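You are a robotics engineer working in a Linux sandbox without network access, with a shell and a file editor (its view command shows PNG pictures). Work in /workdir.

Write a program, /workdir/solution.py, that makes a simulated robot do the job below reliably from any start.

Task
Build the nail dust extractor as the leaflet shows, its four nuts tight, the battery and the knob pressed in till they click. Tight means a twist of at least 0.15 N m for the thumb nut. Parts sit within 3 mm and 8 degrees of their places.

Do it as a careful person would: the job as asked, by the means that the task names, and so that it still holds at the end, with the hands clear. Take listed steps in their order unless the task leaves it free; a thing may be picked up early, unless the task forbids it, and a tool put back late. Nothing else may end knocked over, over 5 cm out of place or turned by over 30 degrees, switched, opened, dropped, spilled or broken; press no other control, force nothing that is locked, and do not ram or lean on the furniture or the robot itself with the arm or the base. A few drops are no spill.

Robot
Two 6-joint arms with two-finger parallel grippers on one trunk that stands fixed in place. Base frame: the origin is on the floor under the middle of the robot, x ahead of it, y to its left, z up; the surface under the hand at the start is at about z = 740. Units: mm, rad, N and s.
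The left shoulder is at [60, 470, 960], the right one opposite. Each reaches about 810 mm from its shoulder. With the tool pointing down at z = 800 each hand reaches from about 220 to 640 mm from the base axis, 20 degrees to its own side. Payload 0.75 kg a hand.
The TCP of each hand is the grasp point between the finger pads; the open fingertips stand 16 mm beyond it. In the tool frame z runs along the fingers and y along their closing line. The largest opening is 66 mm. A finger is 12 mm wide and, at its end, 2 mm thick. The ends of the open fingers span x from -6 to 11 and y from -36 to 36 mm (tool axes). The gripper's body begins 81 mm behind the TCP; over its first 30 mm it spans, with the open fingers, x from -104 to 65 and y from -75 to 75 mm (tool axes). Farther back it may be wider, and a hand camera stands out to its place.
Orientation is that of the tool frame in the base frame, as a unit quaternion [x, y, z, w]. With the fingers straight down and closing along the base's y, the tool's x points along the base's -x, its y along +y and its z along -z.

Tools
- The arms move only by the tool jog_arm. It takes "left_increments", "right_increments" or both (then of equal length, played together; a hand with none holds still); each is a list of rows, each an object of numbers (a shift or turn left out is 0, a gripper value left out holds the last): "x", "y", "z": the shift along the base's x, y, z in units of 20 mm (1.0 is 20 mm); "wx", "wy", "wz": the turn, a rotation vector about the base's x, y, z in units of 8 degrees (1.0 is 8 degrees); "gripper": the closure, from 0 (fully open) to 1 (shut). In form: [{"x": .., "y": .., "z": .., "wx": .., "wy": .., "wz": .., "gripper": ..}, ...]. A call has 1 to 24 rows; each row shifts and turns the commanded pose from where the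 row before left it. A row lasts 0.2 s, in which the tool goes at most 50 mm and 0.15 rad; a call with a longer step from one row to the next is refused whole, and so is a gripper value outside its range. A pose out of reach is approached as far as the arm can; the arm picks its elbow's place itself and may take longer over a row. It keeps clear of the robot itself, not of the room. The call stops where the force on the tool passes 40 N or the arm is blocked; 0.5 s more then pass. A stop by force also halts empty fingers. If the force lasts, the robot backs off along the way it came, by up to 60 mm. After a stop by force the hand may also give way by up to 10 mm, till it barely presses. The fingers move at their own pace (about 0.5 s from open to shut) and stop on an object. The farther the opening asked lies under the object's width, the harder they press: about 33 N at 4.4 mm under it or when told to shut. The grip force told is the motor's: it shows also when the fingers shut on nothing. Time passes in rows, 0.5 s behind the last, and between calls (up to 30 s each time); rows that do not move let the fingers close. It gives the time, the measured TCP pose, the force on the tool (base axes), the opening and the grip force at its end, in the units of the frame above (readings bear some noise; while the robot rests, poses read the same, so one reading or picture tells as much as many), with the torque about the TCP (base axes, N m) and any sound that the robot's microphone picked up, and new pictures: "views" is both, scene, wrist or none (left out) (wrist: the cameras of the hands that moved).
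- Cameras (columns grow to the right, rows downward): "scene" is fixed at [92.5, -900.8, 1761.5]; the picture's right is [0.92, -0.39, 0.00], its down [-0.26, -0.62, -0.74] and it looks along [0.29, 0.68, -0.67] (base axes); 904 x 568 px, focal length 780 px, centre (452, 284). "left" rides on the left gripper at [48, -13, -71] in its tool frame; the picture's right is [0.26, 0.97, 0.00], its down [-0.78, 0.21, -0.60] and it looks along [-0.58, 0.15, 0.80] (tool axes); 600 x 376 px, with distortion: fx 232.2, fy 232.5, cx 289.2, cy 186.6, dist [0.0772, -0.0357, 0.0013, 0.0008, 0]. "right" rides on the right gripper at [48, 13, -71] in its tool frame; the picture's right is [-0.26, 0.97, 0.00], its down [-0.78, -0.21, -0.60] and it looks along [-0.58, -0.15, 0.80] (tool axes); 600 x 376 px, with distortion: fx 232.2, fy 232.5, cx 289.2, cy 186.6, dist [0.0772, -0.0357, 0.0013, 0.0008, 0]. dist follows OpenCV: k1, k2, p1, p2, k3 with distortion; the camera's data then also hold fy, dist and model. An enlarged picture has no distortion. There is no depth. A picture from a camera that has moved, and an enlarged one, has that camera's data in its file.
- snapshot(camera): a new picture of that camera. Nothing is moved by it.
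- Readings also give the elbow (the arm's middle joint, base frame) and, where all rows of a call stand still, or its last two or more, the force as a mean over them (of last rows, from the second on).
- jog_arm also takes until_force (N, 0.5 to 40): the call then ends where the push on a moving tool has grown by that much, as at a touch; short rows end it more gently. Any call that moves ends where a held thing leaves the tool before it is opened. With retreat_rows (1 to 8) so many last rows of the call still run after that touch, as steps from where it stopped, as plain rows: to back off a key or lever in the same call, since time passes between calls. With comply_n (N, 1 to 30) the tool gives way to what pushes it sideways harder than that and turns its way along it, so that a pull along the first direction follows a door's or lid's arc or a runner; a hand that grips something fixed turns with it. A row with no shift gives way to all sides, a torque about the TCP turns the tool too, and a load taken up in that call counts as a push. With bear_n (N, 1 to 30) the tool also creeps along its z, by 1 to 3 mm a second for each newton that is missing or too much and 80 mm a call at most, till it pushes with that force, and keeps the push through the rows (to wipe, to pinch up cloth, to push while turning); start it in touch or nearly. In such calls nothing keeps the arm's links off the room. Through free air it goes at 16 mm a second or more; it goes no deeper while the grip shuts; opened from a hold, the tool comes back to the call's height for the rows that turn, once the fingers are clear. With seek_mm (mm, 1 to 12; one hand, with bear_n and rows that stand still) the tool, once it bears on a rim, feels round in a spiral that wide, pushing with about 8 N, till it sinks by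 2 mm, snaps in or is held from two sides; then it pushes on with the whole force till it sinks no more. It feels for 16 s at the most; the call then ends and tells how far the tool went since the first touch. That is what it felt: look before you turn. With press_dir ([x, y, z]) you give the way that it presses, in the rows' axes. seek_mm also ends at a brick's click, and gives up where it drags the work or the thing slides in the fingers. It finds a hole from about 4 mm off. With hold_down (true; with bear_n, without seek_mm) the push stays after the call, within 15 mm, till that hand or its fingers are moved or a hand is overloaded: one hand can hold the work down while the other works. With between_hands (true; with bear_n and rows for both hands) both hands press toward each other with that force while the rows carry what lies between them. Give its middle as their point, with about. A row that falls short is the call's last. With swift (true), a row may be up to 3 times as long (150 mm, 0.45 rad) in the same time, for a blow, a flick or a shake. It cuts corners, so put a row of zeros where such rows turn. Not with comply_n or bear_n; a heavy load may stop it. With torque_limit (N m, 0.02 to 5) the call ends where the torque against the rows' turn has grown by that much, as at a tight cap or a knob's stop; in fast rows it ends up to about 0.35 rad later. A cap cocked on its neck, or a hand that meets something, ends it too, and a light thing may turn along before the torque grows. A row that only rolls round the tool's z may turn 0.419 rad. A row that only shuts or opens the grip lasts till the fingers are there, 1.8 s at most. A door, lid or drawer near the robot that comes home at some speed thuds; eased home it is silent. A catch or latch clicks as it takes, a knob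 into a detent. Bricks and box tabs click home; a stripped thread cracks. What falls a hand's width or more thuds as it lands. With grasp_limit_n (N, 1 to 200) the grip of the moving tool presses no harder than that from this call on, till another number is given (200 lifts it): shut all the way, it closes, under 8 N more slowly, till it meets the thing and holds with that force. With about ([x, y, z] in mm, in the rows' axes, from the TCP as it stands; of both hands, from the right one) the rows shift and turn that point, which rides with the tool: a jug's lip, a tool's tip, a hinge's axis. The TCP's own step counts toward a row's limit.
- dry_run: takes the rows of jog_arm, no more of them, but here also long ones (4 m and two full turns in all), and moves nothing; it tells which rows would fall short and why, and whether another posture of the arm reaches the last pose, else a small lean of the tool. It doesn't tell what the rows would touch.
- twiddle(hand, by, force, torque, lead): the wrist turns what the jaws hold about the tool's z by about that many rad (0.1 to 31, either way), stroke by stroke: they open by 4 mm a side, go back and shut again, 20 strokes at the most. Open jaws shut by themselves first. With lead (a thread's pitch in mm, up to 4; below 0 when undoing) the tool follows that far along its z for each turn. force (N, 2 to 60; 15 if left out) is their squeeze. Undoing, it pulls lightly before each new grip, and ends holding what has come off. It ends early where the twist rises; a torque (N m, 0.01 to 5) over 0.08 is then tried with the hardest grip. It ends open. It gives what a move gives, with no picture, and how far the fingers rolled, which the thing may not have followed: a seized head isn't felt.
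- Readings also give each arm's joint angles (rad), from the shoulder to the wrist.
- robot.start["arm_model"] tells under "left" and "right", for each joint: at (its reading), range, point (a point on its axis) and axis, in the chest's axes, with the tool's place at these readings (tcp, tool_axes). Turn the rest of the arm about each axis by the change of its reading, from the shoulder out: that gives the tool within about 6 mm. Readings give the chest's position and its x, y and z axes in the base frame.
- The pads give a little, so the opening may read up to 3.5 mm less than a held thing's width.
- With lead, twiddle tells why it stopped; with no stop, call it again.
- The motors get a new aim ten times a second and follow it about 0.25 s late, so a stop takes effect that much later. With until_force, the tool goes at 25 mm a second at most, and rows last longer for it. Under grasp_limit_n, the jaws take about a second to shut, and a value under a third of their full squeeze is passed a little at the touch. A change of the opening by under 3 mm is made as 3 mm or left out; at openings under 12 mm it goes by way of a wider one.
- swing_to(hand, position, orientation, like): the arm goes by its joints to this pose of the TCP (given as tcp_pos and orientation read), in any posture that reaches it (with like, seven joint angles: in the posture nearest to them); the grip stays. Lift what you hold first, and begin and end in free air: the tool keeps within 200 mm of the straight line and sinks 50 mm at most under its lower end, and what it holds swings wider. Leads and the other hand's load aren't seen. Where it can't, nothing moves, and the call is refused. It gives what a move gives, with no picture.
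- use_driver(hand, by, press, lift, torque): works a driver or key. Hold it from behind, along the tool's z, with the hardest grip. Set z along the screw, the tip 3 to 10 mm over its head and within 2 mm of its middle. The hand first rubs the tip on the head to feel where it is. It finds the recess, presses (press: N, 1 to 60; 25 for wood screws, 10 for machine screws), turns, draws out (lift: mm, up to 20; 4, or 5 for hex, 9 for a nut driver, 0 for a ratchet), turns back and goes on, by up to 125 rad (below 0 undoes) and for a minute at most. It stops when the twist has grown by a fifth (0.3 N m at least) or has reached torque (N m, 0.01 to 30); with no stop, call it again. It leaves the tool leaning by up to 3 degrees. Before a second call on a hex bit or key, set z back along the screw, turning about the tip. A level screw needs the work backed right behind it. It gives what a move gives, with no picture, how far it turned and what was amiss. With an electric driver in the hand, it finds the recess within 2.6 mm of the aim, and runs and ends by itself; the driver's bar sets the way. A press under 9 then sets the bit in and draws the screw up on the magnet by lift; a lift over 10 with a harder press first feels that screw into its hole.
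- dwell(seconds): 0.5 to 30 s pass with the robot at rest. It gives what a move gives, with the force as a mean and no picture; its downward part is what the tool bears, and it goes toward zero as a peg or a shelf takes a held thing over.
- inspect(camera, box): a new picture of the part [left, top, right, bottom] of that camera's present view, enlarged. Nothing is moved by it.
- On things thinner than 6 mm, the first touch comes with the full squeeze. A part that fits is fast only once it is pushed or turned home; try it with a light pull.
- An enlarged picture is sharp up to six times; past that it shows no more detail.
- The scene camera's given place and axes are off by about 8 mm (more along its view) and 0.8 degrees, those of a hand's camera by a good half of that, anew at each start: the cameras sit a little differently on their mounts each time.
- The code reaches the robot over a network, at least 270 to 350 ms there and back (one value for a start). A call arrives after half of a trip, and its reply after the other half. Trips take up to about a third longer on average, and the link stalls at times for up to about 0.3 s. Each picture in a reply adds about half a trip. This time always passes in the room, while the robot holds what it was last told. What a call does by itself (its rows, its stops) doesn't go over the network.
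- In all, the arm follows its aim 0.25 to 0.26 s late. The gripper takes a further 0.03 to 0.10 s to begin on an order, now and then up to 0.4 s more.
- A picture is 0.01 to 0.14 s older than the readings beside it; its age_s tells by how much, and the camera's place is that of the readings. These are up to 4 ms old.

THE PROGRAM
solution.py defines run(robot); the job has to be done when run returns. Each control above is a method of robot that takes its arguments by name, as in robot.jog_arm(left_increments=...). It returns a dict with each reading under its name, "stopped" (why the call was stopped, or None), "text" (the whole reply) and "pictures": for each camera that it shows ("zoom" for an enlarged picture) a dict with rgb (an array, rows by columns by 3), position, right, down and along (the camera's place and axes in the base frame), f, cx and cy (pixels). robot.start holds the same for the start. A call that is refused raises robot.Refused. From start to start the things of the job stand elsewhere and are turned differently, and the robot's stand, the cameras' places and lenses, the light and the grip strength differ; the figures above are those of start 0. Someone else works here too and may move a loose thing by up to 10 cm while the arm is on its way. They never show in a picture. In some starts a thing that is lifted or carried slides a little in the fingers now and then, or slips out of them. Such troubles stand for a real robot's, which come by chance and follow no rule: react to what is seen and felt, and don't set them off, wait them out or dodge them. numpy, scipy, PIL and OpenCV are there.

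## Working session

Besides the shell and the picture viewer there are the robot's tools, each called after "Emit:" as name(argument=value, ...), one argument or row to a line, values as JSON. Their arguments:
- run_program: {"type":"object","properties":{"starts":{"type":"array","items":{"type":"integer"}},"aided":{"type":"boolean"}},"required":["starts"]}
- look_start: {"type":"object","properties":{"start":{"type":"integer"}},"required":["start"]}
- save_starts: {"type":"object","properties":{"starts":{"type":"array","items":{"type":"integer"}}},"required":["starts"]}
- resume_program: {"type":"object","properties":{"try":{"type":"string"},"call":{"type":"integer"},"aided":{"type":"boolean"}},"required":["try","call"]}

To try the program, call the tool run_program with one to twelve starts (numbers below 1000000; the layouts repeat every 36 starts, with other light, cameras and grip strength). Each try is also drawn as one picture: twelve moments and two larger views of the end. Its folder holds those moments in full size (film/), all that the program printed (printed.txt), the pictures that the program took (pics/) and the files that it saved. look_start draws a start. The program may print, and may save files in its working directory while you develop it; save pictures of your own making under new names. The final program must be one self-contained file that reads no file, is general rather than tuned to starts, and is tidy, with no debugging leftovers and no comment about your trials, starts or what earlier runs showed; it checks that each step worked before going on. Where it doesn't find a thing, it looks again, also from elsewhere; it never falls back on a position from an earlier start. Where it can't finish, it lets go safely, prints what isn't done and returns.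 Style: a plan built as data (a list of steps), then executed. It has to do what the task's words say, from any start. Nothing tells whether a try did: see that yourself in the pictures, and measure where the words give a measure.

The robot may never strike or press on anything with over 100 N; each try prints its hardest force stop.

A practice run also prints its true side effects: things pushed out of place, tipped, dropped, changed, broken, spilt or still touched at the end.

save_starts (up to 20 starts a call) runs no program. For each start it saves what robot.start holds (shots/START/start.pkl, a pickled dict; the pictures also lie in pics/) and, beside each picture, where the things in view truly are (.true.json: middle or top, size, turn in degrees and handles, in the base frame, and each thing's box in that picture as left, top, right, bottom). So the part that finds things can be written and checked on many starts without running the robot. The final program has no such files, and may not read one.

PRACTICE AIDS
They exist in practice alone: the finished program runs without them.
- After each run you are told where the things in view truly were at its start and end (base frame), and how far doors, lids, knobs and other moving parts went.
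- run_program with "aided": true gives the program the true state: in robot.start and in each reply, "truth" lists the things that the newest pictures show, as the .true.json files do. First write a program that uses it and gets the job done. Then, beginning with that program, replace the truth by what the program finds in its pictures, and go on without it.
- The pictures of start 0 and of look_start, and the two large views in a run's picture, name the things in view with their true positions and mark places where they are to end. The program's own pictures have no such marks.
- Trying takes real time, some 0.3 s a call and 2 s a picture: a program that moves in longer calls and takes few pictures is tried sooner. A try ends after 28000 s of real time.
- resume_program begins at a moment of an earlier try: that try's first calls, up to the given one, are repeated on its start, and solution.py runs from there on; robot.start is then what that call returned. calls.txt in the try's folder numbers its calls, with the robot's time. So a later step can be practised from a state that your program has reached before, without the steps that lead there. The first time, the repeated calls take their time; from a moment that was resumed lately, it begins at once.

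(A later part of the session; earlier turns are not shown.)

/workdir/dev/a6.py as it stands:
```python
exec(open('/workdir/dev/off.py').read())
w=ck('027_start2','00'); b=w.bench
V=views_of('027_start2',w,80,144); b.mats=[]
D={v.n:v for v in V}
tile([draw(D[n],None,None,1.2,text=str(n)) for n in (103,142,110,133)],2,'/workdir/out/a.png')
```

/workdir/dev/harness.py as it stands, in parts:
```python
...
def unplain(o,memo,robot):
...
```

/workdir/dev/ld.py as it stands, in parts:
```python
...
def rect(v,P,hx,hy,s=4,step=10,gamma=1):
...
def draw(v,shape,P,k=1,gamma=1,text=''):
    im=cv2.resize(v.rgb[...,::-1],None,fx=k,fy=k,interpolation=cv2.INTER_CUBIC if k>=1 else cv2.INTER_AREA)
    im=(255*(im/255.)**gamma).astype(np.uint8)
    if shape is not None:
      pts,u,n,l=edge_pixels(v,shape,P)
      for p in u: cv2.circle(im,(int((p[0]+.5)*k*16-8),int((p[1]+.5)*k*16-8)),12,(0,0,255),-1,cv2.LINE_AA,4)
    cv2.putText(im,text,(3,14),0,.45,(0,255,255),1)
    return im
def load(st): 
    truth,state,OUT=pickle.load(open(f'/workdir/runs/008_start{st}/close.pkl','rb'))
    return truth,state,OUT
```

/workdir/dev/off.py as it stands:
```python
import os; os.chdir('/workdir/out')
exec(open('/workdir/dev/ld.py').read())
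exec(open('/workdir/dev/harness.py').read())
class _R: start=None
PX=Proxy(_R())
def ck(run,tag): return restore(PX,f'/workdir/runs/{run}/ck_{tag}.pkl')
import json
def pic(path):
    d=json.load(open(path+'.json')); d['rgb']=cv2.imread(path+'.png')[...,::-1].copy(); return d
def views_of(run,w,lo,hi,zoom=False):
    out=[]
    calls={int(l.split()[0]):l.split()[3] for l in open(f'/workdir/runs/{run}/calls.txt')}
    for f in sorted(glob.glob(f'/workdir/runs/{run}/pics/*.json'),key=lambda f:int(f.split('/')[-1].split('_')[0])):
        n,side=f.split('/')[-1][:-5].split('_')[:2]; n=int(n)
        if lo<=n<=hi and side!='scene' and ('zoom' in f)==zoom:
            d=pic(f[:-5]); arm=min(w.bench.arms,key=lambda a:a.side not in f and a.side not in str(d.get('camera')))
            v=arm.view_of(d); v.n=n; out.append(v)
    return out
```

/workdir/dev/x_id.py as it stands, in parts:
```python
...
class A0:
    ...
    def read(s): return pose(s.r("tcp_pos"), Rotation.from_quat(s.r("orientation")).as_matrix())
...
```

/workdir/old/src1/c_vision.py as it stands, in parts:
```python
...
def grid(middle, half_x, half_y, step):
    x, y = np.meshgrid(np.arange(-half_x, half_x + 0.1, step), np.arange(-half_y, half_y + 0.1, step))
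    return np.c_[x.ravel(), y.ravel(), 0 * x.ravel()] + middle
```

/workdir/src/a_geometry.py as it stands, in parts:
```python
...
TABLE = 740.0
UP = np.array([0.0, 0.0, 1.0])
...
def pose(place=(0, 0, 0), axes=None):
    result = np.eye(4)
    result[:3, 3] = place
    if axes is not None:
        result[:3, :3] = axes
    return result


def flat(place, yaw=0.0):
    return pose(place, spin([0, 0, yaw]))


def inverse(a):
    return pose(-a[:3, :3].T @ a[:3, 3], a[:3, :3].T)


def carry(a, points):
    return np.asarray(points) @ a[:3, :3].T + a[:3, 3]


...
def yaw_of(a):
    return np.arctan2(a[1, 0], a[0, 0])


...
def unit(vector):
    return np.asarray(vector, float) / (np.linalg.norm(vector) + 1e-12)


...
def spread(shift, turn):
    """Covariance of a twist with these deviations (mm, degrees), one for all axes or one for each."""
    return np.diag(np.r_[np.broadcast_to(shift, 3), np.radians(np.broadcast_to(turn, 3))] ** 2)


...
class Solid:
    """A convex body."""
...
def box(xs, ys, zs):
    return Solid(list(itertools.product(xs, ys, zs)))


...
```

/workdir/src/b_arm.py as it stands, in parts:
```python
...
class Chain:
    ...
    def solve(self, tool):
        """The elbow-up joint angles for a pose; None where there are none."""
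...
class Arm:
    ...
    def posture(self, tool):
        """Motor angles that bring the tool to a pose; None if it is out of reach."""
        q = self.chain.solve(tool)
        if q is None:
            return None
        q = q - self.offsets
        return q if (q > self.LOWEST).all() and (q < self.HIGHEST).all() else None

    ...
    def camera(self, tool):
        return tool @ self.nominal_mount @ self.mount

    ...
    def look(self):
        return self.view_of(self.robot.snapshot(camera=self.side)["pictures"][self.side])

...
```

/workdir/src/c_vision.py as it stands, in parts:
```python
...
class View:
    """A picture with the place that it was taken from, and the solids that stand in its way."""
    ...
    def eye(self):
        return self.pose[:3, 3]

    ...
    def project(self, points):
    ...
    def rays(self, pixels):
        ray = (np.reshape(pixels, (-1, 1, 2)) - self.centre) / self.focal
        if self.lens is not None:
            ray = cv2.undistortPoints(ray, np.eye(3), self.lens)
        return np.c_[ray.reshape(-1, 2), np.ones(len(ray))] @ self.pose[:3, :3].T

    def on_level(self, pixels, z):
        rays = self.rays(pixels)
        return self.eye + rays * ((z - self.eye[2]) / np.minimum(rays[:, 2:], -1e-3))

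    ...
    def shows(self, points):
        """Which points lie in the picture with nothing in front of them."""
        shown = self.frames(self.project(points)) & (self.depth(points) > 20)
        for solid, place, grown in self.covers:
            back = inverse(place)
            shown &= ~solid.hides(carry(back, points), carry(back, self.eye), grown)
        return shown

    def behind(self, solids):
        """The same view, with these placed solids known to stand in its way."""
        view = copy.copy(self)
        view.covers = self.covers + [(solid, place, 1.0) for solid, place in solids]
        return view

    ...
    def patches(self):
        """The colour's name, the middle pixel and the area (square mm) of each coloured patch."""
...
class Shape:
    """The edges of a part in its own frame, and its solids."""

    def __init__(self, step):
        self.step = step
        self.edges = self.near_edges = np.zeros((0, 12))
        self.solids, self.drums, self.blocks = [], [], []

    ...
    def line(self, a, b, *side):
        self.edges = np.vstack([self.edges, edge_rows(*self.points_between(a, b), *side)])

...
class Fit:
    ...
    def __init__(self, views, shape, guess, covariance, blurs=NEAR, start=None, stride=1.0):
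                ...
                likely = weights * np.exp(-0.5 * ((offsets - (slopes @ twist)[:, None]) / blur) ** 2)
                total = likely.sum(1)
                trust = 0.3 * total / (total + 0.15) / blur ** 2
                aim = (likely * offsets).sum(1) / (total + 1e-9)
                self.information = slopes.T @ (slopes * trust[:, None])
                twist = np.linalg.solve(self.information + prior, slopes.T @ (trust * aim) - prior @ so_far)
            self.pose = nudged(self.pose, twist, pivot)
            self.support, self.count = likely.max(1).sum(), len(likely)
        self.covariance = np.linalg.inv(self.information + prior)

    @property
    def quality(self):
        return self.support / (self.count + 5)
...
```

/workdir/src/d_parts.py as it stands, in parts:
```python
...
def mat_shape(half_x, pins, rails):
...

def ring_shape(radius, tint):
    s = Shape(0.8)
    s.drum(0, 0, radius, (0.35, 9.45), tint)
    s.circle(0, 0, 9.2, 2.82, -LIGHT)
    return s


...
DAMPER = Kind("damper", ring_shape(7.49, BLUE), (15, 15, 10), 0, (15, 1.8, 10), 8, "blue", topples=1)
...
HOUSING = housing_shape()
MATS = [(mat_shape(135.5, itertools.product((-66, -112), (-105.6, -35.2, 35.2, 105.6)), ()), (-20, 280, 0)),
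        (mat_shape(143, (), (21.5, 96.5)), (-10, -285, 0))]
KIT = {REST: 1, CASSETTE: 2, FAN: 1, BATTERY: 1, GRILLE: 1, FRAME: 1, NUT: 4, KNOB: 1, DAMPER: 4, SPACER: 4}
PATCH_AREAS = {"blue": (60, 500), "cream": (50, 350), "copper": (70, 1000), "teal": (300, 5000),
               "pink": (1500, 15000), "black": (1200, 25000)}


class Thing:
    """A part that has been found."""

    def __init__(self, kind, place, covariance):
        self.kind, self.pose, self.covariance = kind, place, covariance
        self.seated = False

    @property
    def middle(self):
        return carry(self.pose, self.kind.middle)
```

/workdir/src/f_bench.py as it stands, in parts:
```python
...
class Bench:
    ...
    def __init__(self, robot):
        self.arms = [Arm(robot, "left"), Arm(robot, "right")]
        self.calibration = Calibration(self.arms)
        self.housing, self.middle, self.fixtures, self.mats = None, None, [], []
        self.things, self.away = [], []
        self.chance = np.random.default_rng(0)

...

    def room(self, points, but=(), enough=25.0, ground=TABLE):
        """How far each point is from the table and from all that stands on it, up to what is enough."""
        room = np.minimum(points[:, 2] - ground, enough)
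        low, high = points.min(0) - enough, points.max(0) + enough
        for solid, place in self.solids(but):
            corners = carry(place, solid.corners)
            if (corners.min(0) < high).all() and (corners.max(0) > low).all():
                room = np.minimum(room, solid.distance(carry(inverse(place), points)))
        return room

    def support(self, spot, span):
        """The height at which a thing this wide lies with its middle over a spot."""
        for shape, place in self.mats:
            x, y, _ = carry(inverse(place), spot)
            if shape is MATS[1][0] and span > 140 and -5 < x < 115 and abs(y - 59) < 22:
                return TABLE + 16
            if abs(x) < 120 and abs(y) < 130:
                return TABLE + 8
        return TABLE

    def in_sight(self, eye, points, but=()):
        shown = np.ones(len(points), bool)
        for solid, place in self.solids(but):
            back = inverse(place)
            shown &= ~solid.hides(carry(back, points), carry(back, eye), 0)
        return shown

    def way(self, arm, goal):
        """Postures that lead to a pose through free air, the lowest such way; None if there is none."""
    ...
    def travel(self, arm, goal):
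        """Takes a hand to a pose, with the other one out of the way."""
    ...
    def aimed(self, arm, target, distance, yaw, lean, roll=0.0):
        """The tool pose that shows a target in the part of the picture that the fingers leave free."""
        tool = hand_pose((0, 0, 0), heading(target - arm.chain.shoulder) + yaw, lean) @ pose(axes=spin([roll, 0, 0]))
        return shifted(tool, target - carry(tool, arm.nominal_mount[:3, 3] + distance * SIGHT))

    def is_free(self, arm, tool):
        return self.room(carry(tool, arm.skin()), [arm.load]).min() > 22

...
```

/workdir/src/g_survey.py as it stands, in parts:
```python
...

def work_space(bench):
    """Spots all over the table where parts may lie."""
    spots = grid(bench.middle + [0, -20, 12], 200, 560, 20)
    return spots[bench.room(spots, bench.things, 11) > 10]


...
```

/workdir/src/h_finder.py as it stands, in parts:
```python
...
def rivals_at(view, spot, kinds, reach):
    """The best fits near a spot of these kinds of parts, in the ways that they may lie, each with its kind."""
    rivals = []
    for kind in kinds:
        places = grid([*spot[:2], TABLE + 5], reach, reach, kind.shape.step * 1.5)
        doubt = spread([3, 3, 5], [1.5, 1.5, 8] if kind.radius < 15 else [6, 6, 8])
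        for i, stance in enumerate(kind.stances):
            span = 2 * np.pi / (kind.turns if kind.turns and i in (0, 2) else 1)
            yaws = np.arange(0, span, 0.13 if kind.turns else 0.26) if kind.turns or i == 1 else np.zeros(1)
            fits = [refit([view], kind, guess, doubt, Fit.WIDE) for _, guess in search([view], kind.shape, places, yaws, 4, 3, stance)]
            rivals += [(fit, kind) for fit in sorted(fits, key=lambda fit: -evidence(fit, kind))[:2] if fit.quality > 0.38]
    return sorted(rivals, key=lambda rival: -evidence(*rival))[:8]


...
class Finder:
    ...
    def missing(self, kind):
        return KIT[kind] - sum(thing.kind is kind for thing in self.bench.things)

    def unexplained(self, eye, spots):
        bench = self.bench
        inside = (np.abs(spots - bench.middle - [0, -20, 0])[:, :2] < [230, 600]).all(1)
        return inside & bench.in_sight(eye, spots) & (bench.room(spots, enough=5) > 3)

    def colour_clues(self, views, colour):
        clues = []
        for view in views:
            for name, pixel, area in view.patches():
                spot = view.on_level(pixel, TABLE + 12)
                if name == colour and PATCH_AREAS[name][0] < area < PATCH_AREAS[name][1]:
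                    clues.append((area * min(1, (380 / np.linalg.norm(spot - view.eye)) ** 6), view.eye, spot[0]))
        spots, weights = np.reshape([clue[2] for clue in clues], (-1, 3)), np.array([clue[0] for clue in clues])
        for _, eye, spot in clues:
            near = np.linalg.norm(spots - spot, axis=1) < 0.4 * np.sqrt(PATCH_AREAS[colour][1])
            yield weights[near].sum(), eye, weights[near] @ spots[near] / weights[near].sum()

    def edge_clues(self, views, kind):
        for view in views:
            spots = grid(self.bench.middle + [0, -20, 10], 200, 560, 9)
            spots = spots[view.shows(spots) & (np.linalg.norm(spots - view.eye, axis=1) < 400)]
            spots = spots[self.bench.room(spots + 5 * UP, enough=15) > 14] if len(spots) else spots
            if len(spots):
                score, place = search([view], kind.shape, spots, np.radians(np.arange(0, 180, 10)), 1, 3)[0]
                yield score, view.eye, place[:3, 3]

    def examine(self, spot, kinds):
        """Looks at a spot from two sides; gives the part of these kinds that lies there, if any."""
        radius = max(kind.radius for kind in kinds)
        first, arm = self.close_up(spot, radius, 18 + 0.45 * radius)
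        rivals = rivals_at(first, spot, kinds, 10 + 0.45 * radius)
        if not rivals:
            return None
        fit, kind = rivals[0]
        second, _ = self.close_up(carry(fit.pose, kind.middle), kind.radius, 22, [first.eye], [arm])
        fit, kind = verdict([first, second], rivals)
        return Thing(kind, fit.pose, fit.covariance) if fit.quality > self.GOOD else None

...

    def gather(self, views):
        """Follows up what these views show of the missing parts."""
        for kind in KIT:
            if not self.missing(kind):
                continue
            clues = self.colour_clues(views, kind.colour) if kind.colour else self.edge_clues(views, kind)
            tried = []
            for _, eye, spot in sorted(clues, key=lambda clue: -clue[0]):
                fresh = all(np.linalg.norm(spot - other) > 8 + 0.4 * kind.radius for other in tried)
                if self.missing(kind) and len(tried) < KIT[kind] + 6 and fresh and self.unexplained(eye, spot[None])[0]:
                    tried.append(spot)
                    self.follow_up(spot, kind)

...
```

View /workdir/out/a.png

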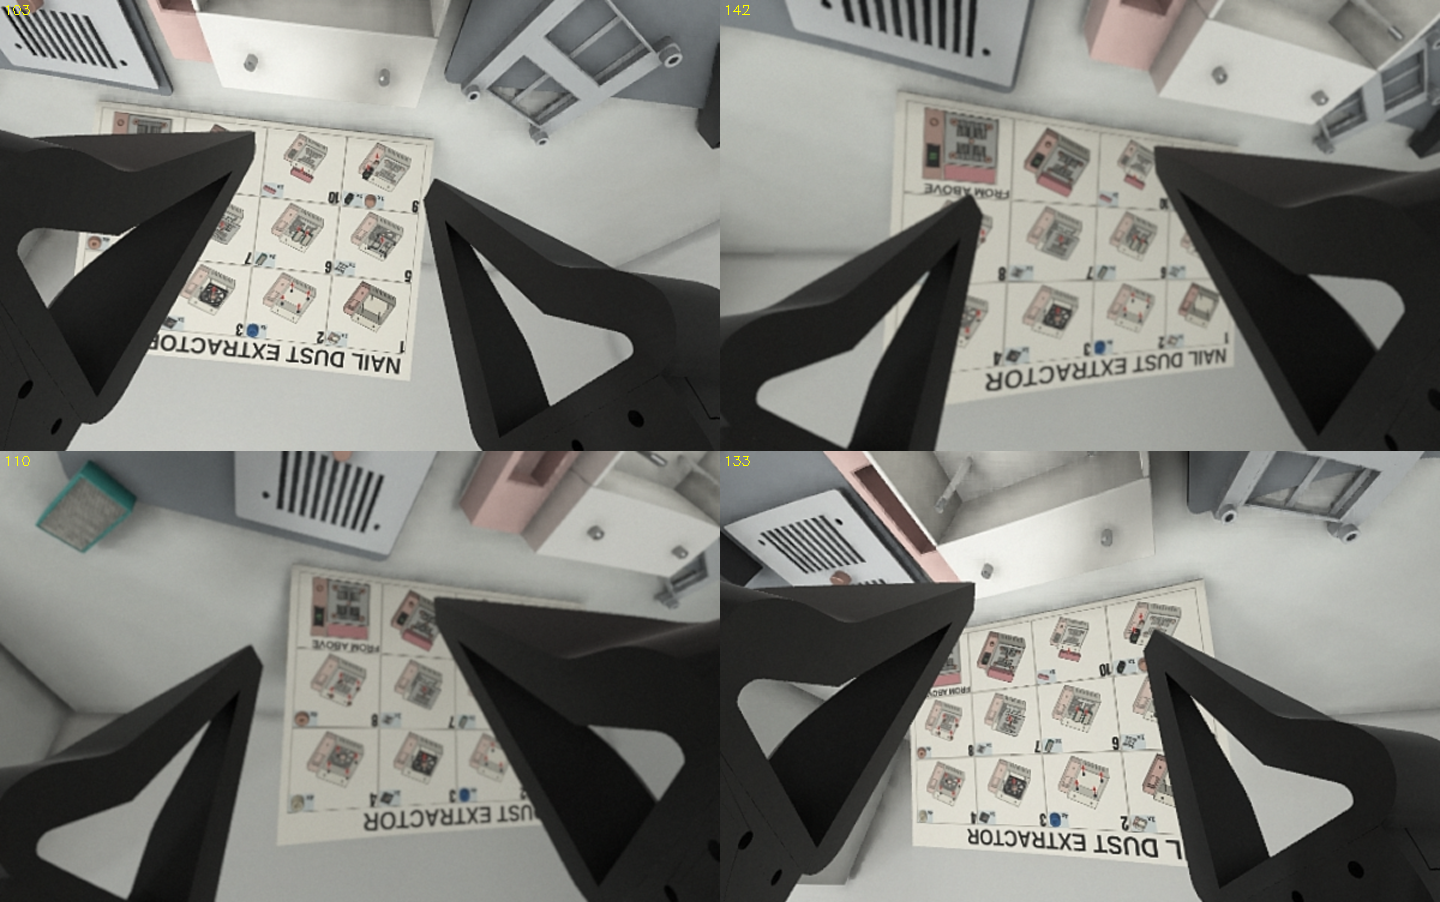

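```bash
cd /workdir && cat >> dev/a6.py <<'E'
def tri(obs):
    A=np.zeros((3,3)); y=np.zeros(3)
    for n,p in obs:
        v=D[n]; p=(np.array(p,float)%[720,451]+.5)/1.2-.5
        d=unit(v.rays(p)[0]); M=np.eye(3)-np.outer(d,d); A+=M; y+=M@v.eye
    return np.linalg.solve(A,y)
BL=tri([(103,(433,138)),(133,(1205,579)),(142,(1238,143))]);BR=tri([(103,(100,101)),(142,(897,92)),(110,(293,564))])
TL=tri([(103,(410,381)),(142,(1233,367))]);TR=tri([(110,(277,845)),(133,(913,846))])
print(BL,BR,TL,TR,b.middle); print(np.linalg.norm(BL-BR),np.linalg.norm(TL-TR),np.linalg.norm(TL-BL),np.linalg.norm(TR-BR))
ax=unit(BL-BR); up=unit((TL+TR-BL-BR)); up=unit(up-ax*(up@ax)); print('lean',np.degrees(np.arccos(up[2])))
P=pose((BL+BR+TL+TR)/4,np.column_stack([-ax,up,np.cross(-ax,up)]))
tile([rect(D[n],P,230,180,1.5,20) for n in (103,142,110,133)],2,'/workdir/out/a.png')
E
python dev/a6.py
```

```text
[715.5 210.6 736.3] [ 712.8 -210.6  741.7] [ 863.3  209.2 1004.5] [ 860.6 -210.7 1004.4] [511.5  50.8 738.7]
421.17114757451475 419.9210906153619 306.21377018436993 301.4626079111266
lean 29.121598922992323
```

View /workdir/out/a.png

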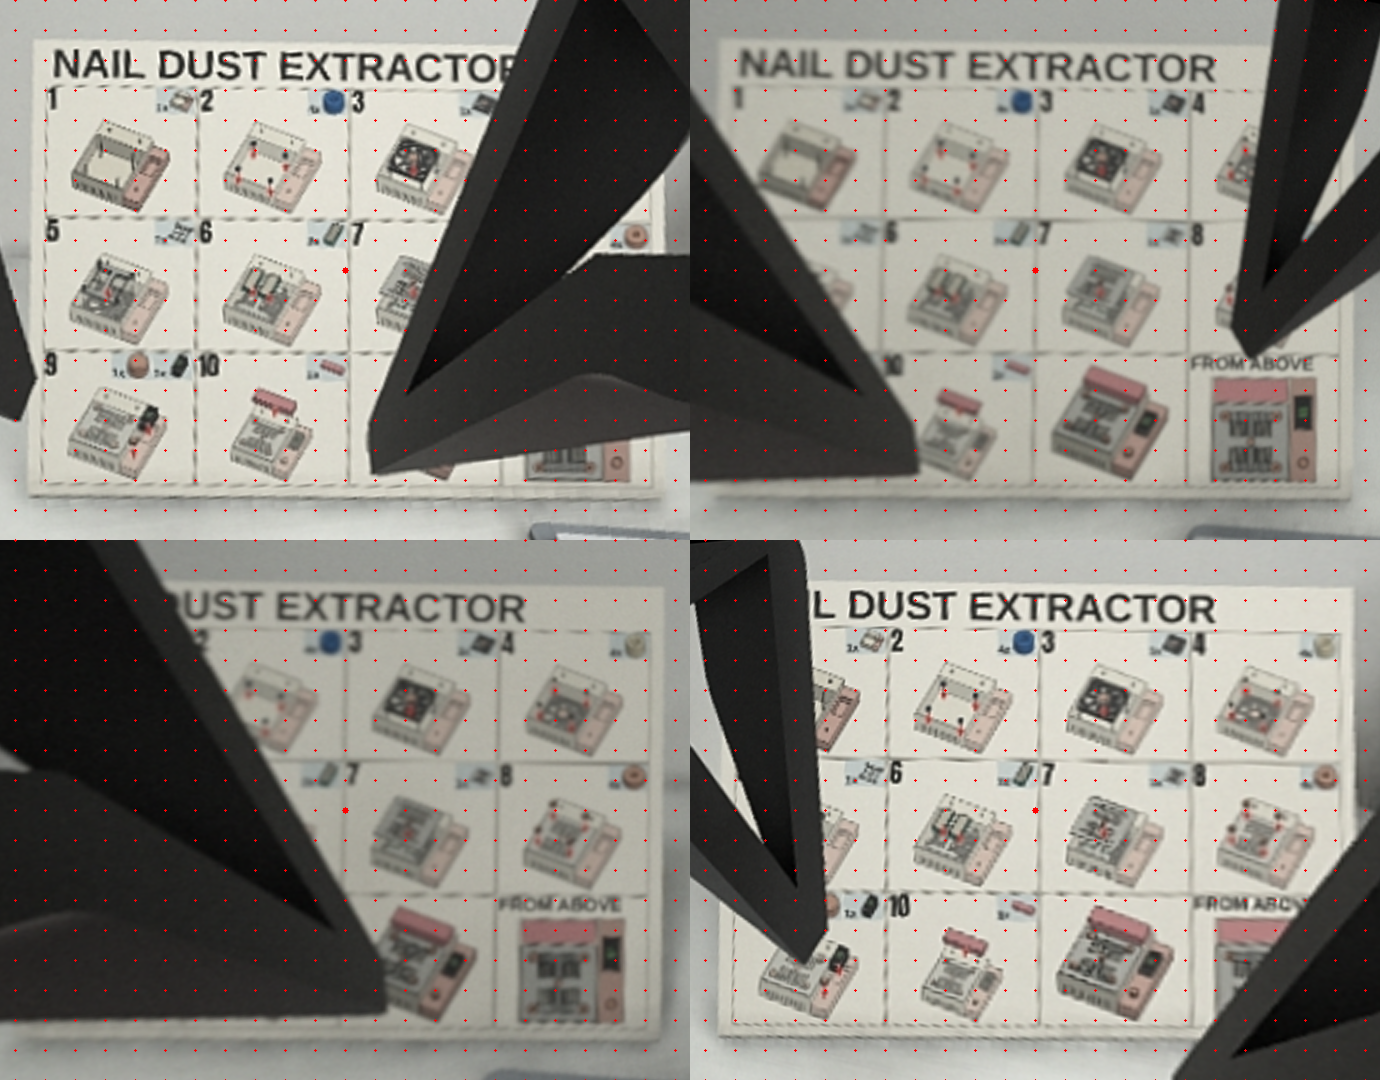

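```bash
cd /workdir && grep -n -A14 "STEP 4" runs/027_start2/log.txt | cut -c1-220 | head -40; grep -n "TAKE\|STOP\|TEXT" runs/027_start2/log.txt | cut -c1-200; cat runs/027_start2/printed.txt | head; cat dev/p1.py | cut -c1-240
```

```text
43:STEP 4 fit the fan at 0, 0 call 536 real 424
44- TAKE fan [579.6 484.7 745.9] tilt 5 left lean 7->5 cost 0.4 True call 536
45-   fit fan q0.92 282 [-0.4 -0.5  0.  -0.1  0.   0.1]
46-   fit fan q0.90 278 [ 1.   0.1 -0.1  0.7  0.3  0.1]
47-   gap 39.1 33.5
48-   STOP 549 jog_arm stopped in row 4 (left hand): the held thing left the tool; the commanded pose is now the measured one
49-   TEXT 549 ['stopped in row 4 (left hand): the held thing left the tool; the commanded pose is now the measured one']
50- TAKE fan [580.7 484.4 785.5] tilt 6 left lean 7->5 cost 0.4 True call 550
51-   fit fan q0.25 277 [ 2.8 -9.3 -0.5  0.7 -0.  -0.4]
52-   fit fan q0.87 465 [ 0.5  0.1  1.3 -4.8 -0.1  2.5]
53-   fit fan q0.86 465 [  0.5  -4.4   1.3  -4.8  -0.7 -12.4]
54-   fit fan q0.86 465 [ 0.5 -8.9  1.3 -4.8 -0.   2.5]
55-   fit fan q0.87 465 [  9.4   0.1   1.4  -4.8  -0.6 -12.4]
56-   fit fan q0.84 954 [ 0.3 -0.1 -0.2 -0.4  0.1 -0.1]
57-   fit fan q0.56 947 [-0.1  0.2 -0.6 -0.1 -0.   0.6]
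4: TAKE damper [341.9 213.3 739.4] tilt 0 left lean 10->10 cost 0.4 True call 407
14: TAKE damper [370.7  32.4 740. ] tilt 0 left lean 25->25 cost 1.5 True call 439
24: TAKE damper [379.6 536.8 739.4] tilt 0 left lean 0->0 cost 0.0 True call 472
34: TAKE damper [378.4  93.4 740.3] tilt 0 left lean 10->10 cost 0.4 True call 506
44: TAKE fan [579.6 484.7 745.9] tilt 5 left lean 7->5 cost 0.4 True call 536
48:   STOP 549 jog_arm stopped in row 4 (left hand): the held thing left the tool; the commanded pose is now the measured one
49:   TEXT 549 ['stopped in row 4 (left hand): the held thing left the tool; the commanded pose is now the measured one']
50: TAKE fan [580.7 484.4 785.5] tilt 6 left lean 7->5 cost 0.4 True call 550
64: TAKE fan [580.5 484.4 746.1] tilt 5 left lean 7->5 cost 0.5 True call 790
74: TAKE spacer [434.8 281.5 746.9] tilt 0 left lean 10->10 cost 0.4 True call 843
92: TAKE spacer [389.9 256.2 747.3] tilt 0 left lean 10->10 cost 0.5 True call 1045
102: TAKE spacer [348.8  79.1 740.2] tilt 0 left lean 25->25 cost 1.5 True call 1080
112: TAKE spacer [341.  298.8 739.5] tilt 0 left lean 0->0 cost 0.0 True call 1110
122: TAKE spacer [405.6 333.7 748. ] tilt 0 left lean 5->5 cost 0.3 True call 1142
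fit the fan at 0, 0: stopped in row 4 (left hand): the held thing left the tool; the commanded pose is now the measured one
fit the fan at 0, 0: the fan has moved
fit the spacer at 52, 52: the spacer has moved
fit the frame at 0, 0: no frame is to be seen
fit the frame at 0, 0: no frame is to be seen
fit the frame at 0, 0: no frame is to be seen
fit the frame at 0, 0: no frame is to be seen
~~~~~~~~~~~~~~~~~~~~~~~~~~^^^^^^
  File "solution.py", line 1774, in fit
    how = self.fetch(step.kind, self.bench.housing @ step.at(step.low), rise, step.play)
exec(open('/workdir/dev/ld.py').read())
import json,time
NAMES={'fan damper':DAMPER,'frame spacer':SPACER,'extractor fan':FAN,'filter frame':FRAME,'filter cassette':CASSETTE,'extractor grille':GRILLE,'wrist rest':REST,'thumb nut':NUT}
def world(st):
    class R: start=pickle.load(open(f'/workdir/shots/{st}/start.pkl','rb'))
    T={}
    for f in glob.glob(f'/workdir/shots/{st}/pics/*.true.json'):
        for t in json.load(open(f))['things']: T[(t['name'],tuple(t['centre']))]=t
    b=Bench(R)
    for t in T.values():
        c=np.array(t['centre'],float)
        if 'housing' in t['name']: b.lay_out(flat([c[0],c[1],740],np.radians(t['yaw']+90))@pose((-25,26,0)))
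        else:
            k=NAMES[t['name']]; S=k.stances[1] if t['tilt']==90 else np.eye(4); z=c[2]-carry(S,k.middle)[2]
            b.things.append(Thing(k,flat([c[0],c[1],z],np.radians(t['yaw']+(0 if k is REST else 90)))@S,None))
    return b
SE=[(DAMPER,(x,y,70),0,40) for x,y in POSTS]+[(FAN,(0,0,18.5),0,90)]+[(SPACER,(x,y,70),0,40) for x,y in POSTS]+[(FRAME,(0,0,53.5),0,55),(CASSETTE,(0,26.7,55.5),0,50),(CASSETTE,(0,-26.7,55.5),0,50),(GRILLE,(0,0,76.5),0,35)]+[(NUT,(x,y,78),0,
if __name__=='__main__':
  for st in range(36):
    b=world(st); out=[]; t0=time.time()
    for k,p,yaw,rise in SE:
        P=Planner(b); goal=b.housing@flat(p,yaw); goals=k.alike(goal)
        cand=[t for t in b.things if t.kind is k and not t.seated]
        th=cand[0] if cand else None
        c=th and is_upright(th.pose) and P.direct(th,th.pose,goals,rise); mark=''
        if not c:
            mark='*' if th else '?'
            if not th: th=Thing(k,flat([0,0,0]),None); b.things.append(th)
            for x,y,yw in itertools.product((300,),(0,100,-100),(0,.8,1.6,2.4)):
                P.known={}; c=P.direct(th,flat([x-40,y,800],yw),goals,rise,play=3)
                if c: break
        if c:
            T=c.goal@c.grip; out.append('%s%s%s%d'%(k.name[0],mark,c.arm.side[0].upper(),round(np.degrees(np.arccos(-T[2,2].clip(-1,1))))))
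        else: out.append(k.name[0]+'FAIL')
        th.pose=goal if k not in(DAMPER,SPACER) else raised(goal,-61.5 if k is DAMPER else -26.5); th.seated=True
    print(st,b.middle[:2].round(),' '.join(out),'%.0fs'%(time.time()-t0))
```

```bash
cd /workdir && cp -r src src_027 && python - <<'E'
import re
def sub(f,a,b,n=1):
    s=open(f).read(); assert s.count(a)>=1,(f,a); open(f,'w').write(s.replace(a,b) if n==0 else s.replace(a,b,n))
sub('src/c_vision.py','''    def __init__(self, step):
        self.step = step
        self.edges = self.near_edges = np.zeros((0, 12))
        self.solids, self.drums, self.blocks = [], [], []''','''    def __init__(self, step=None, solids=()):
        self.step = step
        self.edges = self.near_edges = np.zeros((0, 12))
        self.solids, self.drums, self.blocks = list(solids), [], []''')
sub('src/c_vision.py','''        self.covariance = np.linalg.inv(self.information + prior)

    @property
    def quality''','''
    @property
    def quality''')
sub('src/d_parts.py','''def ring_shape(''','''def wedge(front, back, half_width):
    """The room that the leaflet takes, which leans back along x."""
    profile = (front, 0), (front + 148.5, 264), (back - 40, 264), (back, 0)
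    return Solid([(x, y, z) for x, z in profile for y in (-half_width, half_width)])


def leaflet_shape():
    s, up = Shape(8, [wedge(0, 190, 211)]), np.array([0.49, 0, 0.87])
    for height in (0, 8, 96, 184, 272, 303):
        s.line(height * up + [0, -210, 0], height * up + [0, 210, 0])
    for y in (-210, -101.5, 0, 101.5, 210):
        s.line((0, y, 0), (303 if abs(y) > 200 else 272) * up + [0, y, 0])
    return s


def ring_shape(''')
s=open('src/d_parts.py').read()
a=s.index('MATS = ['); b=s.index('KIT = ')
s=s[:a]+s[b:]
s=s.replace('''              "pink": (1500, 15000), "black": (1200, 25000)}
''','''              "pink": (1500, 15000), "black": (1200, 25000)}

# What surrounds the housing, from its middle: a wall and a shelf, where the leaflet may be, and where to look for props.
WALLS = Shape(solids=[box((-400, 600), (600, 700), (0, 800)), box((100, 600), (-900, -615), (0, 800))])
LEAFLET_ZONE = Shape(solids=[wedge(155, 480, 300)])
PINS = list(itertools.product((-66, -112), (-105.6, -35.2, 35.2, 105.6)))
PROPS = {"left mat": (mat_shape(135.5, PINS, ()), (-20, 280, 0)),
         "right mat": (mat_shape(143, (), (21.5, 96.5)), (-10, -285, 0)),
         "leaflet": (leaflet_shape(), (225, 0, 0))}
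MATS = ["left mat", "right mat"]
''')
s=s.replace('''    def __init__(self, kind, place, covariance):
        self.kind, self.pose, self.covariance = kind, place, covariance
        self.seated = False
''','''    def __init__(self, kind, place):
        self.kind, self.pose = kind, place
        self.seated, self.clicked, self.turned = False, False, 0.0
''')
open('src/d_parts.py','w').write(s)

s=open('src/f_bench.py').read()
a=s.index('        self.housing, self.middle, self.fixtures'); b=s.index('    def room(')
s=s[:a]+'''        self.middle, self.props, self.things, self.away = None, {}, [], []
        self.chance = np.random.default_rng(0)

    @property
    def housing(self):
        return self.props["housing"][1]

    def lay_out(self, housing):
        """The housing stands in the middle of the work space."""
        self.middle = np.r_[carry(housing, (25, -26, 0))[:2], TABLE]
        self.props = {"housing": (HOUSING, housing), "walls": (WALLS, pose(self.middle)),
                      "leaflet": (LEAFLET_ZONE, pose(self.middle))}

    def move_housing(self, place):
        """Notes that the housing, with all that is fitted to it, now stands here."""
        place = flat([*place[:2, 3], self.housing[2, 3]], yaw_of(place))
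        for thing in self.things:
            if thing.seated:
                thing.pose = place @ inverse(self.housing) @ thing.pose
        self.props["housing"] = HOUSING, place

    def solids(self, but=()):
        """The placed solids of all but these things and props."""
        bodies = {**self.props, **{thing: (thing.kind.shape, thing.pose) for thing in self.things}}
        return [(solid, place) for body, (shape, place) in bodies.items() if body not in but for solid in shape.solids]

'''+s[b:]
s=s.replace('''        for shape, place in self.mats:
            x, y, _ = carry(inverse(place), spot)
            if shape is MATS[1][0] and span''','''        for mat in set(MATS) & set(self.props):
            x, y, _ = carry(inverse(self.props[mat][1]), spot)
            if mat == "right mat" and span''')
open('src/f_bench.py','w').write(s)

s=open('src/g_survey.py').read()
a=s.index('def work_space(')
s=s[:a]+'''def work_space(bench, height):
    """Spots where parts may lie: just over the table, and over what stands on it up to this height."""
    spots = grid(bench.middle + [35, -20, 12], 280, 560, 20)
    for _ in range(10):
        spots[bench.room(spots, MATS, 6) < 5, 2] += 10
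    return spots[spots[:, 2] < TABLE + height]


def shows_well(view, spots):
    """Which spots lie near, steeply below, and in the part of the picture that the fingers leave free."""
    sights = view.eye - spots
    return ((np.abs(view.project(spots) - [290, 56]) < [270, 46]).all(1) & (np.linalg.norm(sights, axis=1) < 430)
            & (np.linalg.norm(sights[:, :2], axis=1) < 0.9 * sights[:, 2]))


def sweep(bench, spots, strays):
    """Views that between them show these spots, but for so many stray ones."""
    lens = {arm: View(arm.lens, None) for arm in bench.arms}
    while len(spots) > strays:
        options = []
        for _ in range(600):
            arm = bench.arms[bench.chance.integers(2)]
            target = spots[bench.chance.integers(len(spots))]
            tool = bench.aimed(arm, target, *bench.chance.uniform([260, -1.6, -0.5], [340, 1.6, 0.7]))
            q, view = arm.posture(tool), lens[arm]
            if q is not None:
                view.pose = arm.camera(tool)
                shown = shows_well(view, spots)
                effort = 1.5 + np.abs(q - arm.aim).max() + 2 * (arm in bench.away)
                options.append((shown.sum() / effort, arm, tool, shown))
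        for _, arm, tool, shown in sorted(options, key=lambda option: -option[0])[:60]:
            shown &= bench.in_sight(arm.camera(tool)[:3, 3], spots, MATS)
            if shown.any() and bench.is_free(arm, tool) and bench.way(arm, tool) is not None:
                break
        else:
            return
        bench.travel(arm, tool)
        spots = spots[~shown]
        yield arm.look()


def find_props(bench, views):
    """The mats and the leaflet, which the hands have to keep clear of."""
    for name, (shape, offset) in PROPS.items():
        spot = bench.middle + offset
        near = [view.behind(bench.solids(but=["leaflet"])) for view in
                sorted(views, key=lambda view: -view.shows(spot + shape.edges[:, :3]).sum())[:8]]
        guesses = search(near, shape, grid(spot, 80, 80, 6), np.radians(np.arange(-24, 25, 2.0)), 4, 3)
        fit = max((Fit(near, shape, guess, spread([6, 6, 1], [0.1, 0.1, 2]), Fit.WIDE) for _, guess in guesses),
                  key=lambda fit: fit.quality)
        if fit.quality > 0.25:
            yield name, (shape, flat([*fit.pose[:2, 3], TABLE], yaw_of(fit.pose)))
'''
open('src/g_survey.py','w').write(s)

s=open('src/h_finder.py').read()
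s=s.replace("places = grid([*spot[:2], TABLE + 5], reach, reach, kind.shape.step * 1.5)","places = grid(spot - 7 * UP, reach, reach, kind.shape.step * 1.5)")
a=s.index('    def unexplained('); b=s.index('    def colour_clues(')
s=s[:a]+'''    def unexplained(self, eye, spot, kind):
        """Where a part lies that shows in line with a spot on the table; None if what is known explains it."""
        bench = self.bench
        ray = spot + np.outer(np.arange(108, -1, -3), (eye - spot) / (eye - spot)[2])
        blocked = np.flatnonzero(bench.room(ray, MATS, 4) < 3)
        if len(blocked):
            spot = ray[max(0, blocked[0] - 2)]
            if any(thing.kind.colour == kind.colour and np.linalg.norm(thing.middle - spot) < thing.kind.radius + 14
                   for thing in bench.things):
                return None
        return spot if (np.abs(spot - bench.middle - [35, -20, 0])[:2] < [310, 600]).all() else None

'''+s[b:]
a=s.index('    def edge_clues('); b=s.index('    def examine(')
s=s[:a]+'''    def edge_clues(self, views, kind):
        free = grid(self.bench.middle + [0, -20, 10], 200, 560, 9)
        free = free[self.bench.room(free, MATS, 15, 0) > 14]
        for view in views:
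            spots = free[view.shows(free) & (np.linalg.norm(free - view.eye, axis=1) < 430)]
            if len(spots):
                score, place = search([view], kind.shape, spots, np.radians(np.arange(0, 180, 10)), 1, 3)[0]
                yield score, view.eye, place[:3, 3] + 4 * UP

'''+s[b:]
s=s.replace("Thing(kind, fit.pose, fit.covariance)","Thing(kind, fit.pose)")
a=s.index('    def gather(')
s=s[:a]+'''    def gather(self, views, kinds, height):
        """Follows up what these views show of the missing parts, up to a height above the table."""
        for kind in kinds:
            if not self.missing(kind):
                continue
            clues = self.colour_clues(views, kind.colour) if kind.colour else self.edge_clues(views, kind)
            tried = []
            for _, eye, spot in sorted(clues, key=lambda clue: -clue[0]):
                if not self.missing(kind) or len(tried) >= KIT[kind] + 6:
                    break
                spot = self.unexplained(eye, spot, kind)
                if spot is not None and spot[2] < TABLE + height and all(
                        np.linalg.norm(spot - other) > 8 + 0.4 * kind.radius for other in tried):
                    tried.append(spot)
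                    self.follow_up(spot, kind)

    def follow_up(self, spot, kind):
        kinds = [other for other in KIT if other is kind or kind.colour and other.colour == kind.colour and self.missing(other)]
        try:
            thing = self.examine(spot, kinds)
        except Stopped:
            raise
        except Trouble:
            return
        if thing and self.bench.room(thing.middle[None], MATS).min() > 2:
            self.bench.things.append(thing)

    def survey(self):
        """The first look over the table."""
        bench = self.bench
        views = list(sweep(bench, work_space(bench, 15), 50))
        bench.props.update(find_props(bench, views))
        spots = work_space(bench, 15)
        for view in views:
            spots = spots[~(shows_well(view, spots) & bench.in_sight(view.eye, spots, MATS))]
        self.gather([*views, *sweep(bench, spots, 25)], KIT, 15)
        for _ in range(2):
            self.search(KIT, bench.middle, 700, 15)

    def search(self, kinds, near, reach, height):
        """Looks for the missing parts of these kinds within reach of a place."""
        if any(self.missing(kind) for kind in kinds):
            spots = work_space(self.bench, height)
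            spots = spots[np.linalg.norm((spots - near)[:, :2], axis=1) < reach]
            self.gather(list(sweep(self.bench, spots, len(spots) // 80)), kinds, height)
'''
open('src/h_finder.py','w').write(s)
E
cat > dev/a7.py <<'E'
exec(open('/workdir/dev/off.py').read())
import time
def old(run):
    n,d=pickle.load(open(f'/workdir/runs/{run}/ck_00.pkl','rb'))
    global MATS; keep=MATS; MATS=[(None,),(None,)]; w=unplain(d,{},PX); MATS=keep
    b=w.bench; H=b.__dict__.pop('housing'); b.lay_out(H); return w
for run,lo,hi in (('027_start2',80,144),('027_start1',78,140),('027_start6',78,140)):
    w=old(run); b=w.bench; things=b.things; b.things=[]
    V=views_of(run,w,lo,hi); t=time.time()
    _F=Fit; Q=[]
    class Fit(_F):
        def __init__(s,*a,**k): super().__init__(*a,**k); Q.append((round(s.quality,2),(s.pose[:2,3]-b.middle[:2]).round().tolist()))
    R=dict(find_props(b,V)); Fit=_F
    print(run,len(V),'%.1fs'%(time.time()-t)); [print('   ',Q[i:i+4]) for i in (0,4,8)]
    for n,(s,P) in R.items(): print(' ',n,P[:3,3]-b.middle,'%.1f'%np.degrees(yaw_of(P)))
    b.props.update(R); b.things=things
    s,P=R['leaflet']; near=sorted(V,key=lambda v:-v.shows(carry(P,s.edges[:,:3])).sum())[:2]
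    tile([draw(v,s,P,1) for v in near],2,f'/workdir/out/l{run}.png')
    for k in KIT:
        if w.finder.missing(k):
            t=time.time(); c=sorted(w.finder.colour_clues(V,k.colour) if k.colour else w.finder.edge_clues(V,k),key=lambda c:-c[0])
            print('  ',k.name,'%.1fs'%(time.time()-t),[(round(float(s),2),p.round().tolist()) for s,e,q in c for p in [w.finder.unexplained(e,q,k)] if p is not None and p[2]<755][:6])
E
python dev/a7.py; python dev/mont.py out/a.png 1 1 out/l027*.png
```

```text
027_start2 24 10.7s
    [(np.float64(0.58), [-11.0, 285.0]), (np.float64(0.58), [-11.0, 285.0]), (np.float64(0.35), [-11.0, 349.0]), (np.float64(0.29), [-80.0, 285.0])]
    [(np.float64(0.46), [21.0, -289.0]), (np.float64(0.38), [24.0, -243.0]), (np.float64(0.37), [24.0, -246.0]), (np.float64(0.46), [21.0, -289.0])]
    [(np.float64(0.5), [201.0, -53.0]), (np.float64(0.5), [201.0, -53.0]), (np.float64(0.51), [201.0, -53.0]), (np.float64(0.51), [201.0, -53.0])]
  left mat [-11.2 285.    0. ] 0.0
  right mat [  20.8 -289.     0. ] -4.6
  leaflet [201.5 -52.9   0. ] -0.1
   grille 7.9s [(0.69, [591.0, -178.0, 754.0]), (0.68, [591.0, -178.0, 754.0]), (0.68, [591.0, -178.0, 754.0]), (0.67, [591.0, -178.0, 754.0]), (0.63, [591.0, -178.0, 754.0]), (0.53, [582.0, -232.0, 754.0])]
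   frame 7.2s [(0.64, [609.0, 290.0, 754.0]), (0.63, [609.0, 290.0, 754.0]), (0.63, [609.0, 290.0, 754.0]), (0.61, [609.0, 290.0, 754.0]), (0.6, [609.0, 290.0, 754.0]), (0.6, [609.0, 290.0, 754.0])]
027_start1 21 10.6s
    [(np.float64(0.73), [-9.0, 286.0]), (np.float64(0.73), [-9.0, 286.0]), (np.float64(0.73), [-9.0, 286.0]), (np.float64(0.73), [-9.0, 286.0])]
    [(np.float64(0.41), [-13.0, -286.0]), (np.float64(0.41), [-13.0, -286.0]), (np.float64(0.41), [-13.0, -285.0]), (np.float64(0.46), [-12.0, -212.0])]
    [(np.float64(0.52), [223.0, -59.0]), (np.float64(0.52), [223.0, -59.0]), (np.float64(0.42), [225.0, -26.0]), (np.float64(0.52), [223.0, -59.0])]
  left mat [ -9.  285.6   0. ] -0.1
  right mat [ -12.4 -212.2    0. ] -0.4
  leaflet [223.1 -58.8   0. ] 1.0
   knob 0.8s [(1101.21, [713.0, -440.0, 752.0]), (1101.21, [713.0, -440.0, 752.0]), (1101.21, [713.0, -440.0, 752.0]), (1066.62, [713.0, -440.0, 752.0]), (1066.62, [713.0, -440.0, 752.0]), (194.78, [709.0, -435.0, 752.0])]
   damper 0.8s [(697.5, [450.0, 131.0, 752.0]), (697.5, [450.0, 131.0, 752.0]), (697.5, [450.0, 131.0, 752.0]), (697.5, [450.0, 131.0, 752.0]), (378.85, [299.0, 41.0, 752.0]), (378.85, [299.0, 41.0, 752.0])]
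027_start6 20 11.2s
    [(np.float64(0.43), [-24.0, 295.0]), (np.float64(0.28), [-24.0, 252.0]), (np.float64(0.43), [-24.0, 295.0]), (np.float64(0.43), [-24.0, 295.0])]
    [(np.float64(0.54), [-28.0, -276.0]), (np.float64(0.34), [-28.0, -234.0]), (np.float64(0.37), [-28.0, -202.0]), (np.float64(0.54), [-28.0, -275.0])]
    [(np.float64(0.47), [213.0, 5.0]), (np.float64(0.37), [212.0, 38.0]), (np.float64(0.35), [217.0, -66.0]), (np.float64(0.47), [213.0, 5.0])]
  left mat [-23.7 294.5   0. ] -0.2
  right mat [ -28.1 -275.5    0. ] -0.6
  leaflet [212.8   5.4   0. ] 3.6
```

View /workdir/out/a.png

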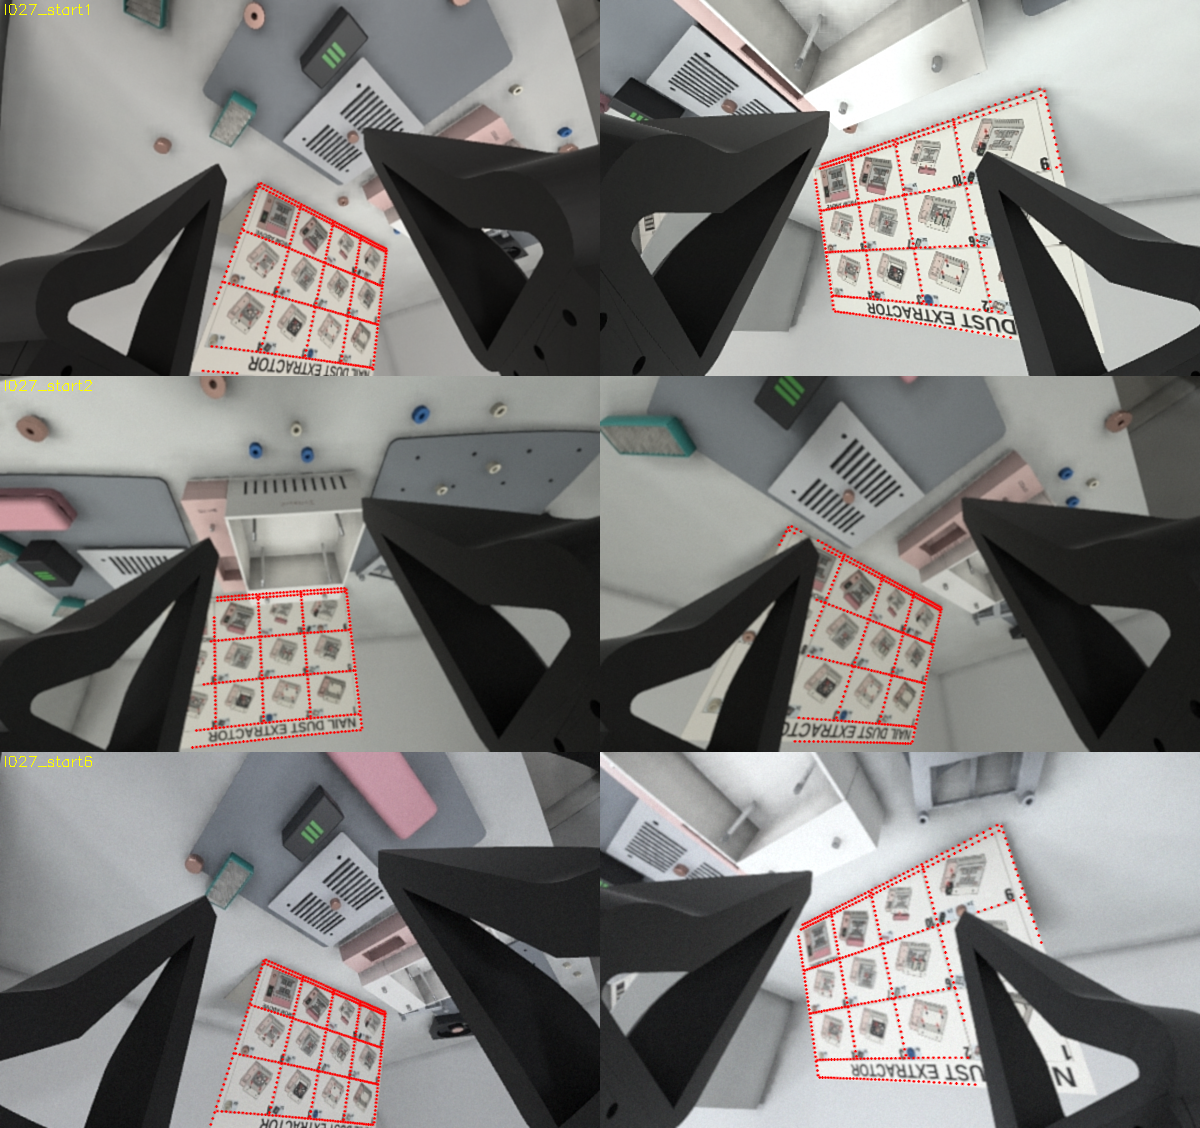

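```bash
cd /workdir && python - <<'E'
def sub(f,a,b):
    s=open(f).read(); assert s.count(a)==1,(f,a); open(f,'w').write(s.replace(a,b))
sub('src/d_parts.py','''PROPS = {"left mat": (mat_shape(135.5, PINS, ()), (-20, 280, 0)),
         "right mat": (mat_shape(143, (), (21.5, 96.5)), (-10, -285, 0)),
         "leaflet": (leaflet_shape(), (225, 0, 0))}''','''PROPS = {"left mat": (mat_shape(135.5, PINS, ()), (-15, 300, 0), (72, 42)),
         "right mat": (mat_shape(143, (), (21.5, 96.5)), (-5, -295, 0), (72, 42)),
         "leaflet": (leaflet_shape(), (225, 0, 0), (60, 90))}''')
sub('src/g_survey.py','for name, (shape, offset) in','for name, (shape, offset, reach) in')
sub('src/g_survey.py','grid(spot, 80, 80, 6)','grid(spot, *reach, 6)')
sub('src/g_survey.py','''                  key=lambda fit: fit.quality)
        if fit.quality > 0.25''','''                  key=lambda fit: fit.support)
        if fit.quality > 0.25''')
sub('src/h_finder.py','''        if len(blocked):
            spot = ray[max(0, blocked[0] - 2)]
            if any(thing.kind.colour == kind.colour and np.linalg.norm(thing.middle - spot) < thing.kind.radius + 14
                   for thing in bench.things):
                return None
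''','''        spot = ray[max(0, blocked[0] - 2)] if len(blocked) else spot
        if any(np.linalg.norm((thing.middle - spot) * [1, 1, 0.3]) < thing.kind.radius + 8
               for thing in bench.things if kind.colour and thing.kind.colour == kind.colour):
            return None
''')
E
cat > dev/a8.py <<'E'
exec(open('/workdir/dev/a7.py').read().split('for run,')[0])
w=old('027_start1'); b=w.bench
V=views_of('027_start1',w,0,560); print(len(V))
b.props.update(find_props(b,V[19:45])); print({n:P[:2,3]-b.middle[:2] for n,(s,P) in b.props.items()})
R=[]
for v in V:
    for name,px,area in v.patches():
        if name=='blue':
            p=v.on_level(px,TABLE+12)[0]; q=w.finder.unexplained(v.eye,p,DAMPER)
            if q is not None and q[2]<760 and area>15: R.append((v.n,p.round().tolist(),int(area)))
print(R)
E
python dev/a8.py
```

```text
137
{'housing': array([-24.9,  26.1]), 'walls': array([0., 0.]), 'leaflet': array([222.4, -59. ]), 'left mat': array([ -8.9, 285.7]), 'right mat': array([ -13.5, -285.2])}
[(40, [611.0, 94.0, 752.0], 222), (51, [618.0, 85.0, 752.0], 169), (72, [618.0, 86.0, 752.0], 136), (85, [613.0, 75.0, 752.0], 208), (94, [614.0, 93.0, 752.0], 190), (101, [617.0, 98.0, 752.0], 192), (111, [615.0, 77.0, 752.0], 265), (150, [616.0, 82.0, 752.0], 212), (275, [617.0, 83.0, 752.0], 179), (278, [617.0, 90.0, 752.0], 198), (308, [616.0, 81.0, 752.0], 219), (312, [616.0, 80.0, 752.0], 214), (318, [618.0, 89.0, 752.0], 169), (322, [613.0, 98.0, 752.0], 231), (348, [617.0, 94.0, 752.0], 252), (350, [617.0, 96.0, 752.0], 228), (356, [616.0, 81.0, 752.0], 211), (381, [618.0, 89.0, 752.0], 191), (403, [617.0, 90.0, 752.0], 186), (407, [612.0, 98.0, 752.0], 257), (418, [617.0, 92.0, 752.0], 208), (420, [619.0, 92.0, 752.0], 218), (440, [616.0, 81.0, 752.0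], 236), (443, [614.0, 93.0, 752.0], 226), (445, [618.0, 91.0, 752.0], 208), (467, [616.0, 83.0, 752.0], 203), (476, [618.0, 88.0, 752.0], 129), (479, [618.0, 88.0, 752.0], 193), (494, [617.0, 80.0, 752.0], 193)]
```

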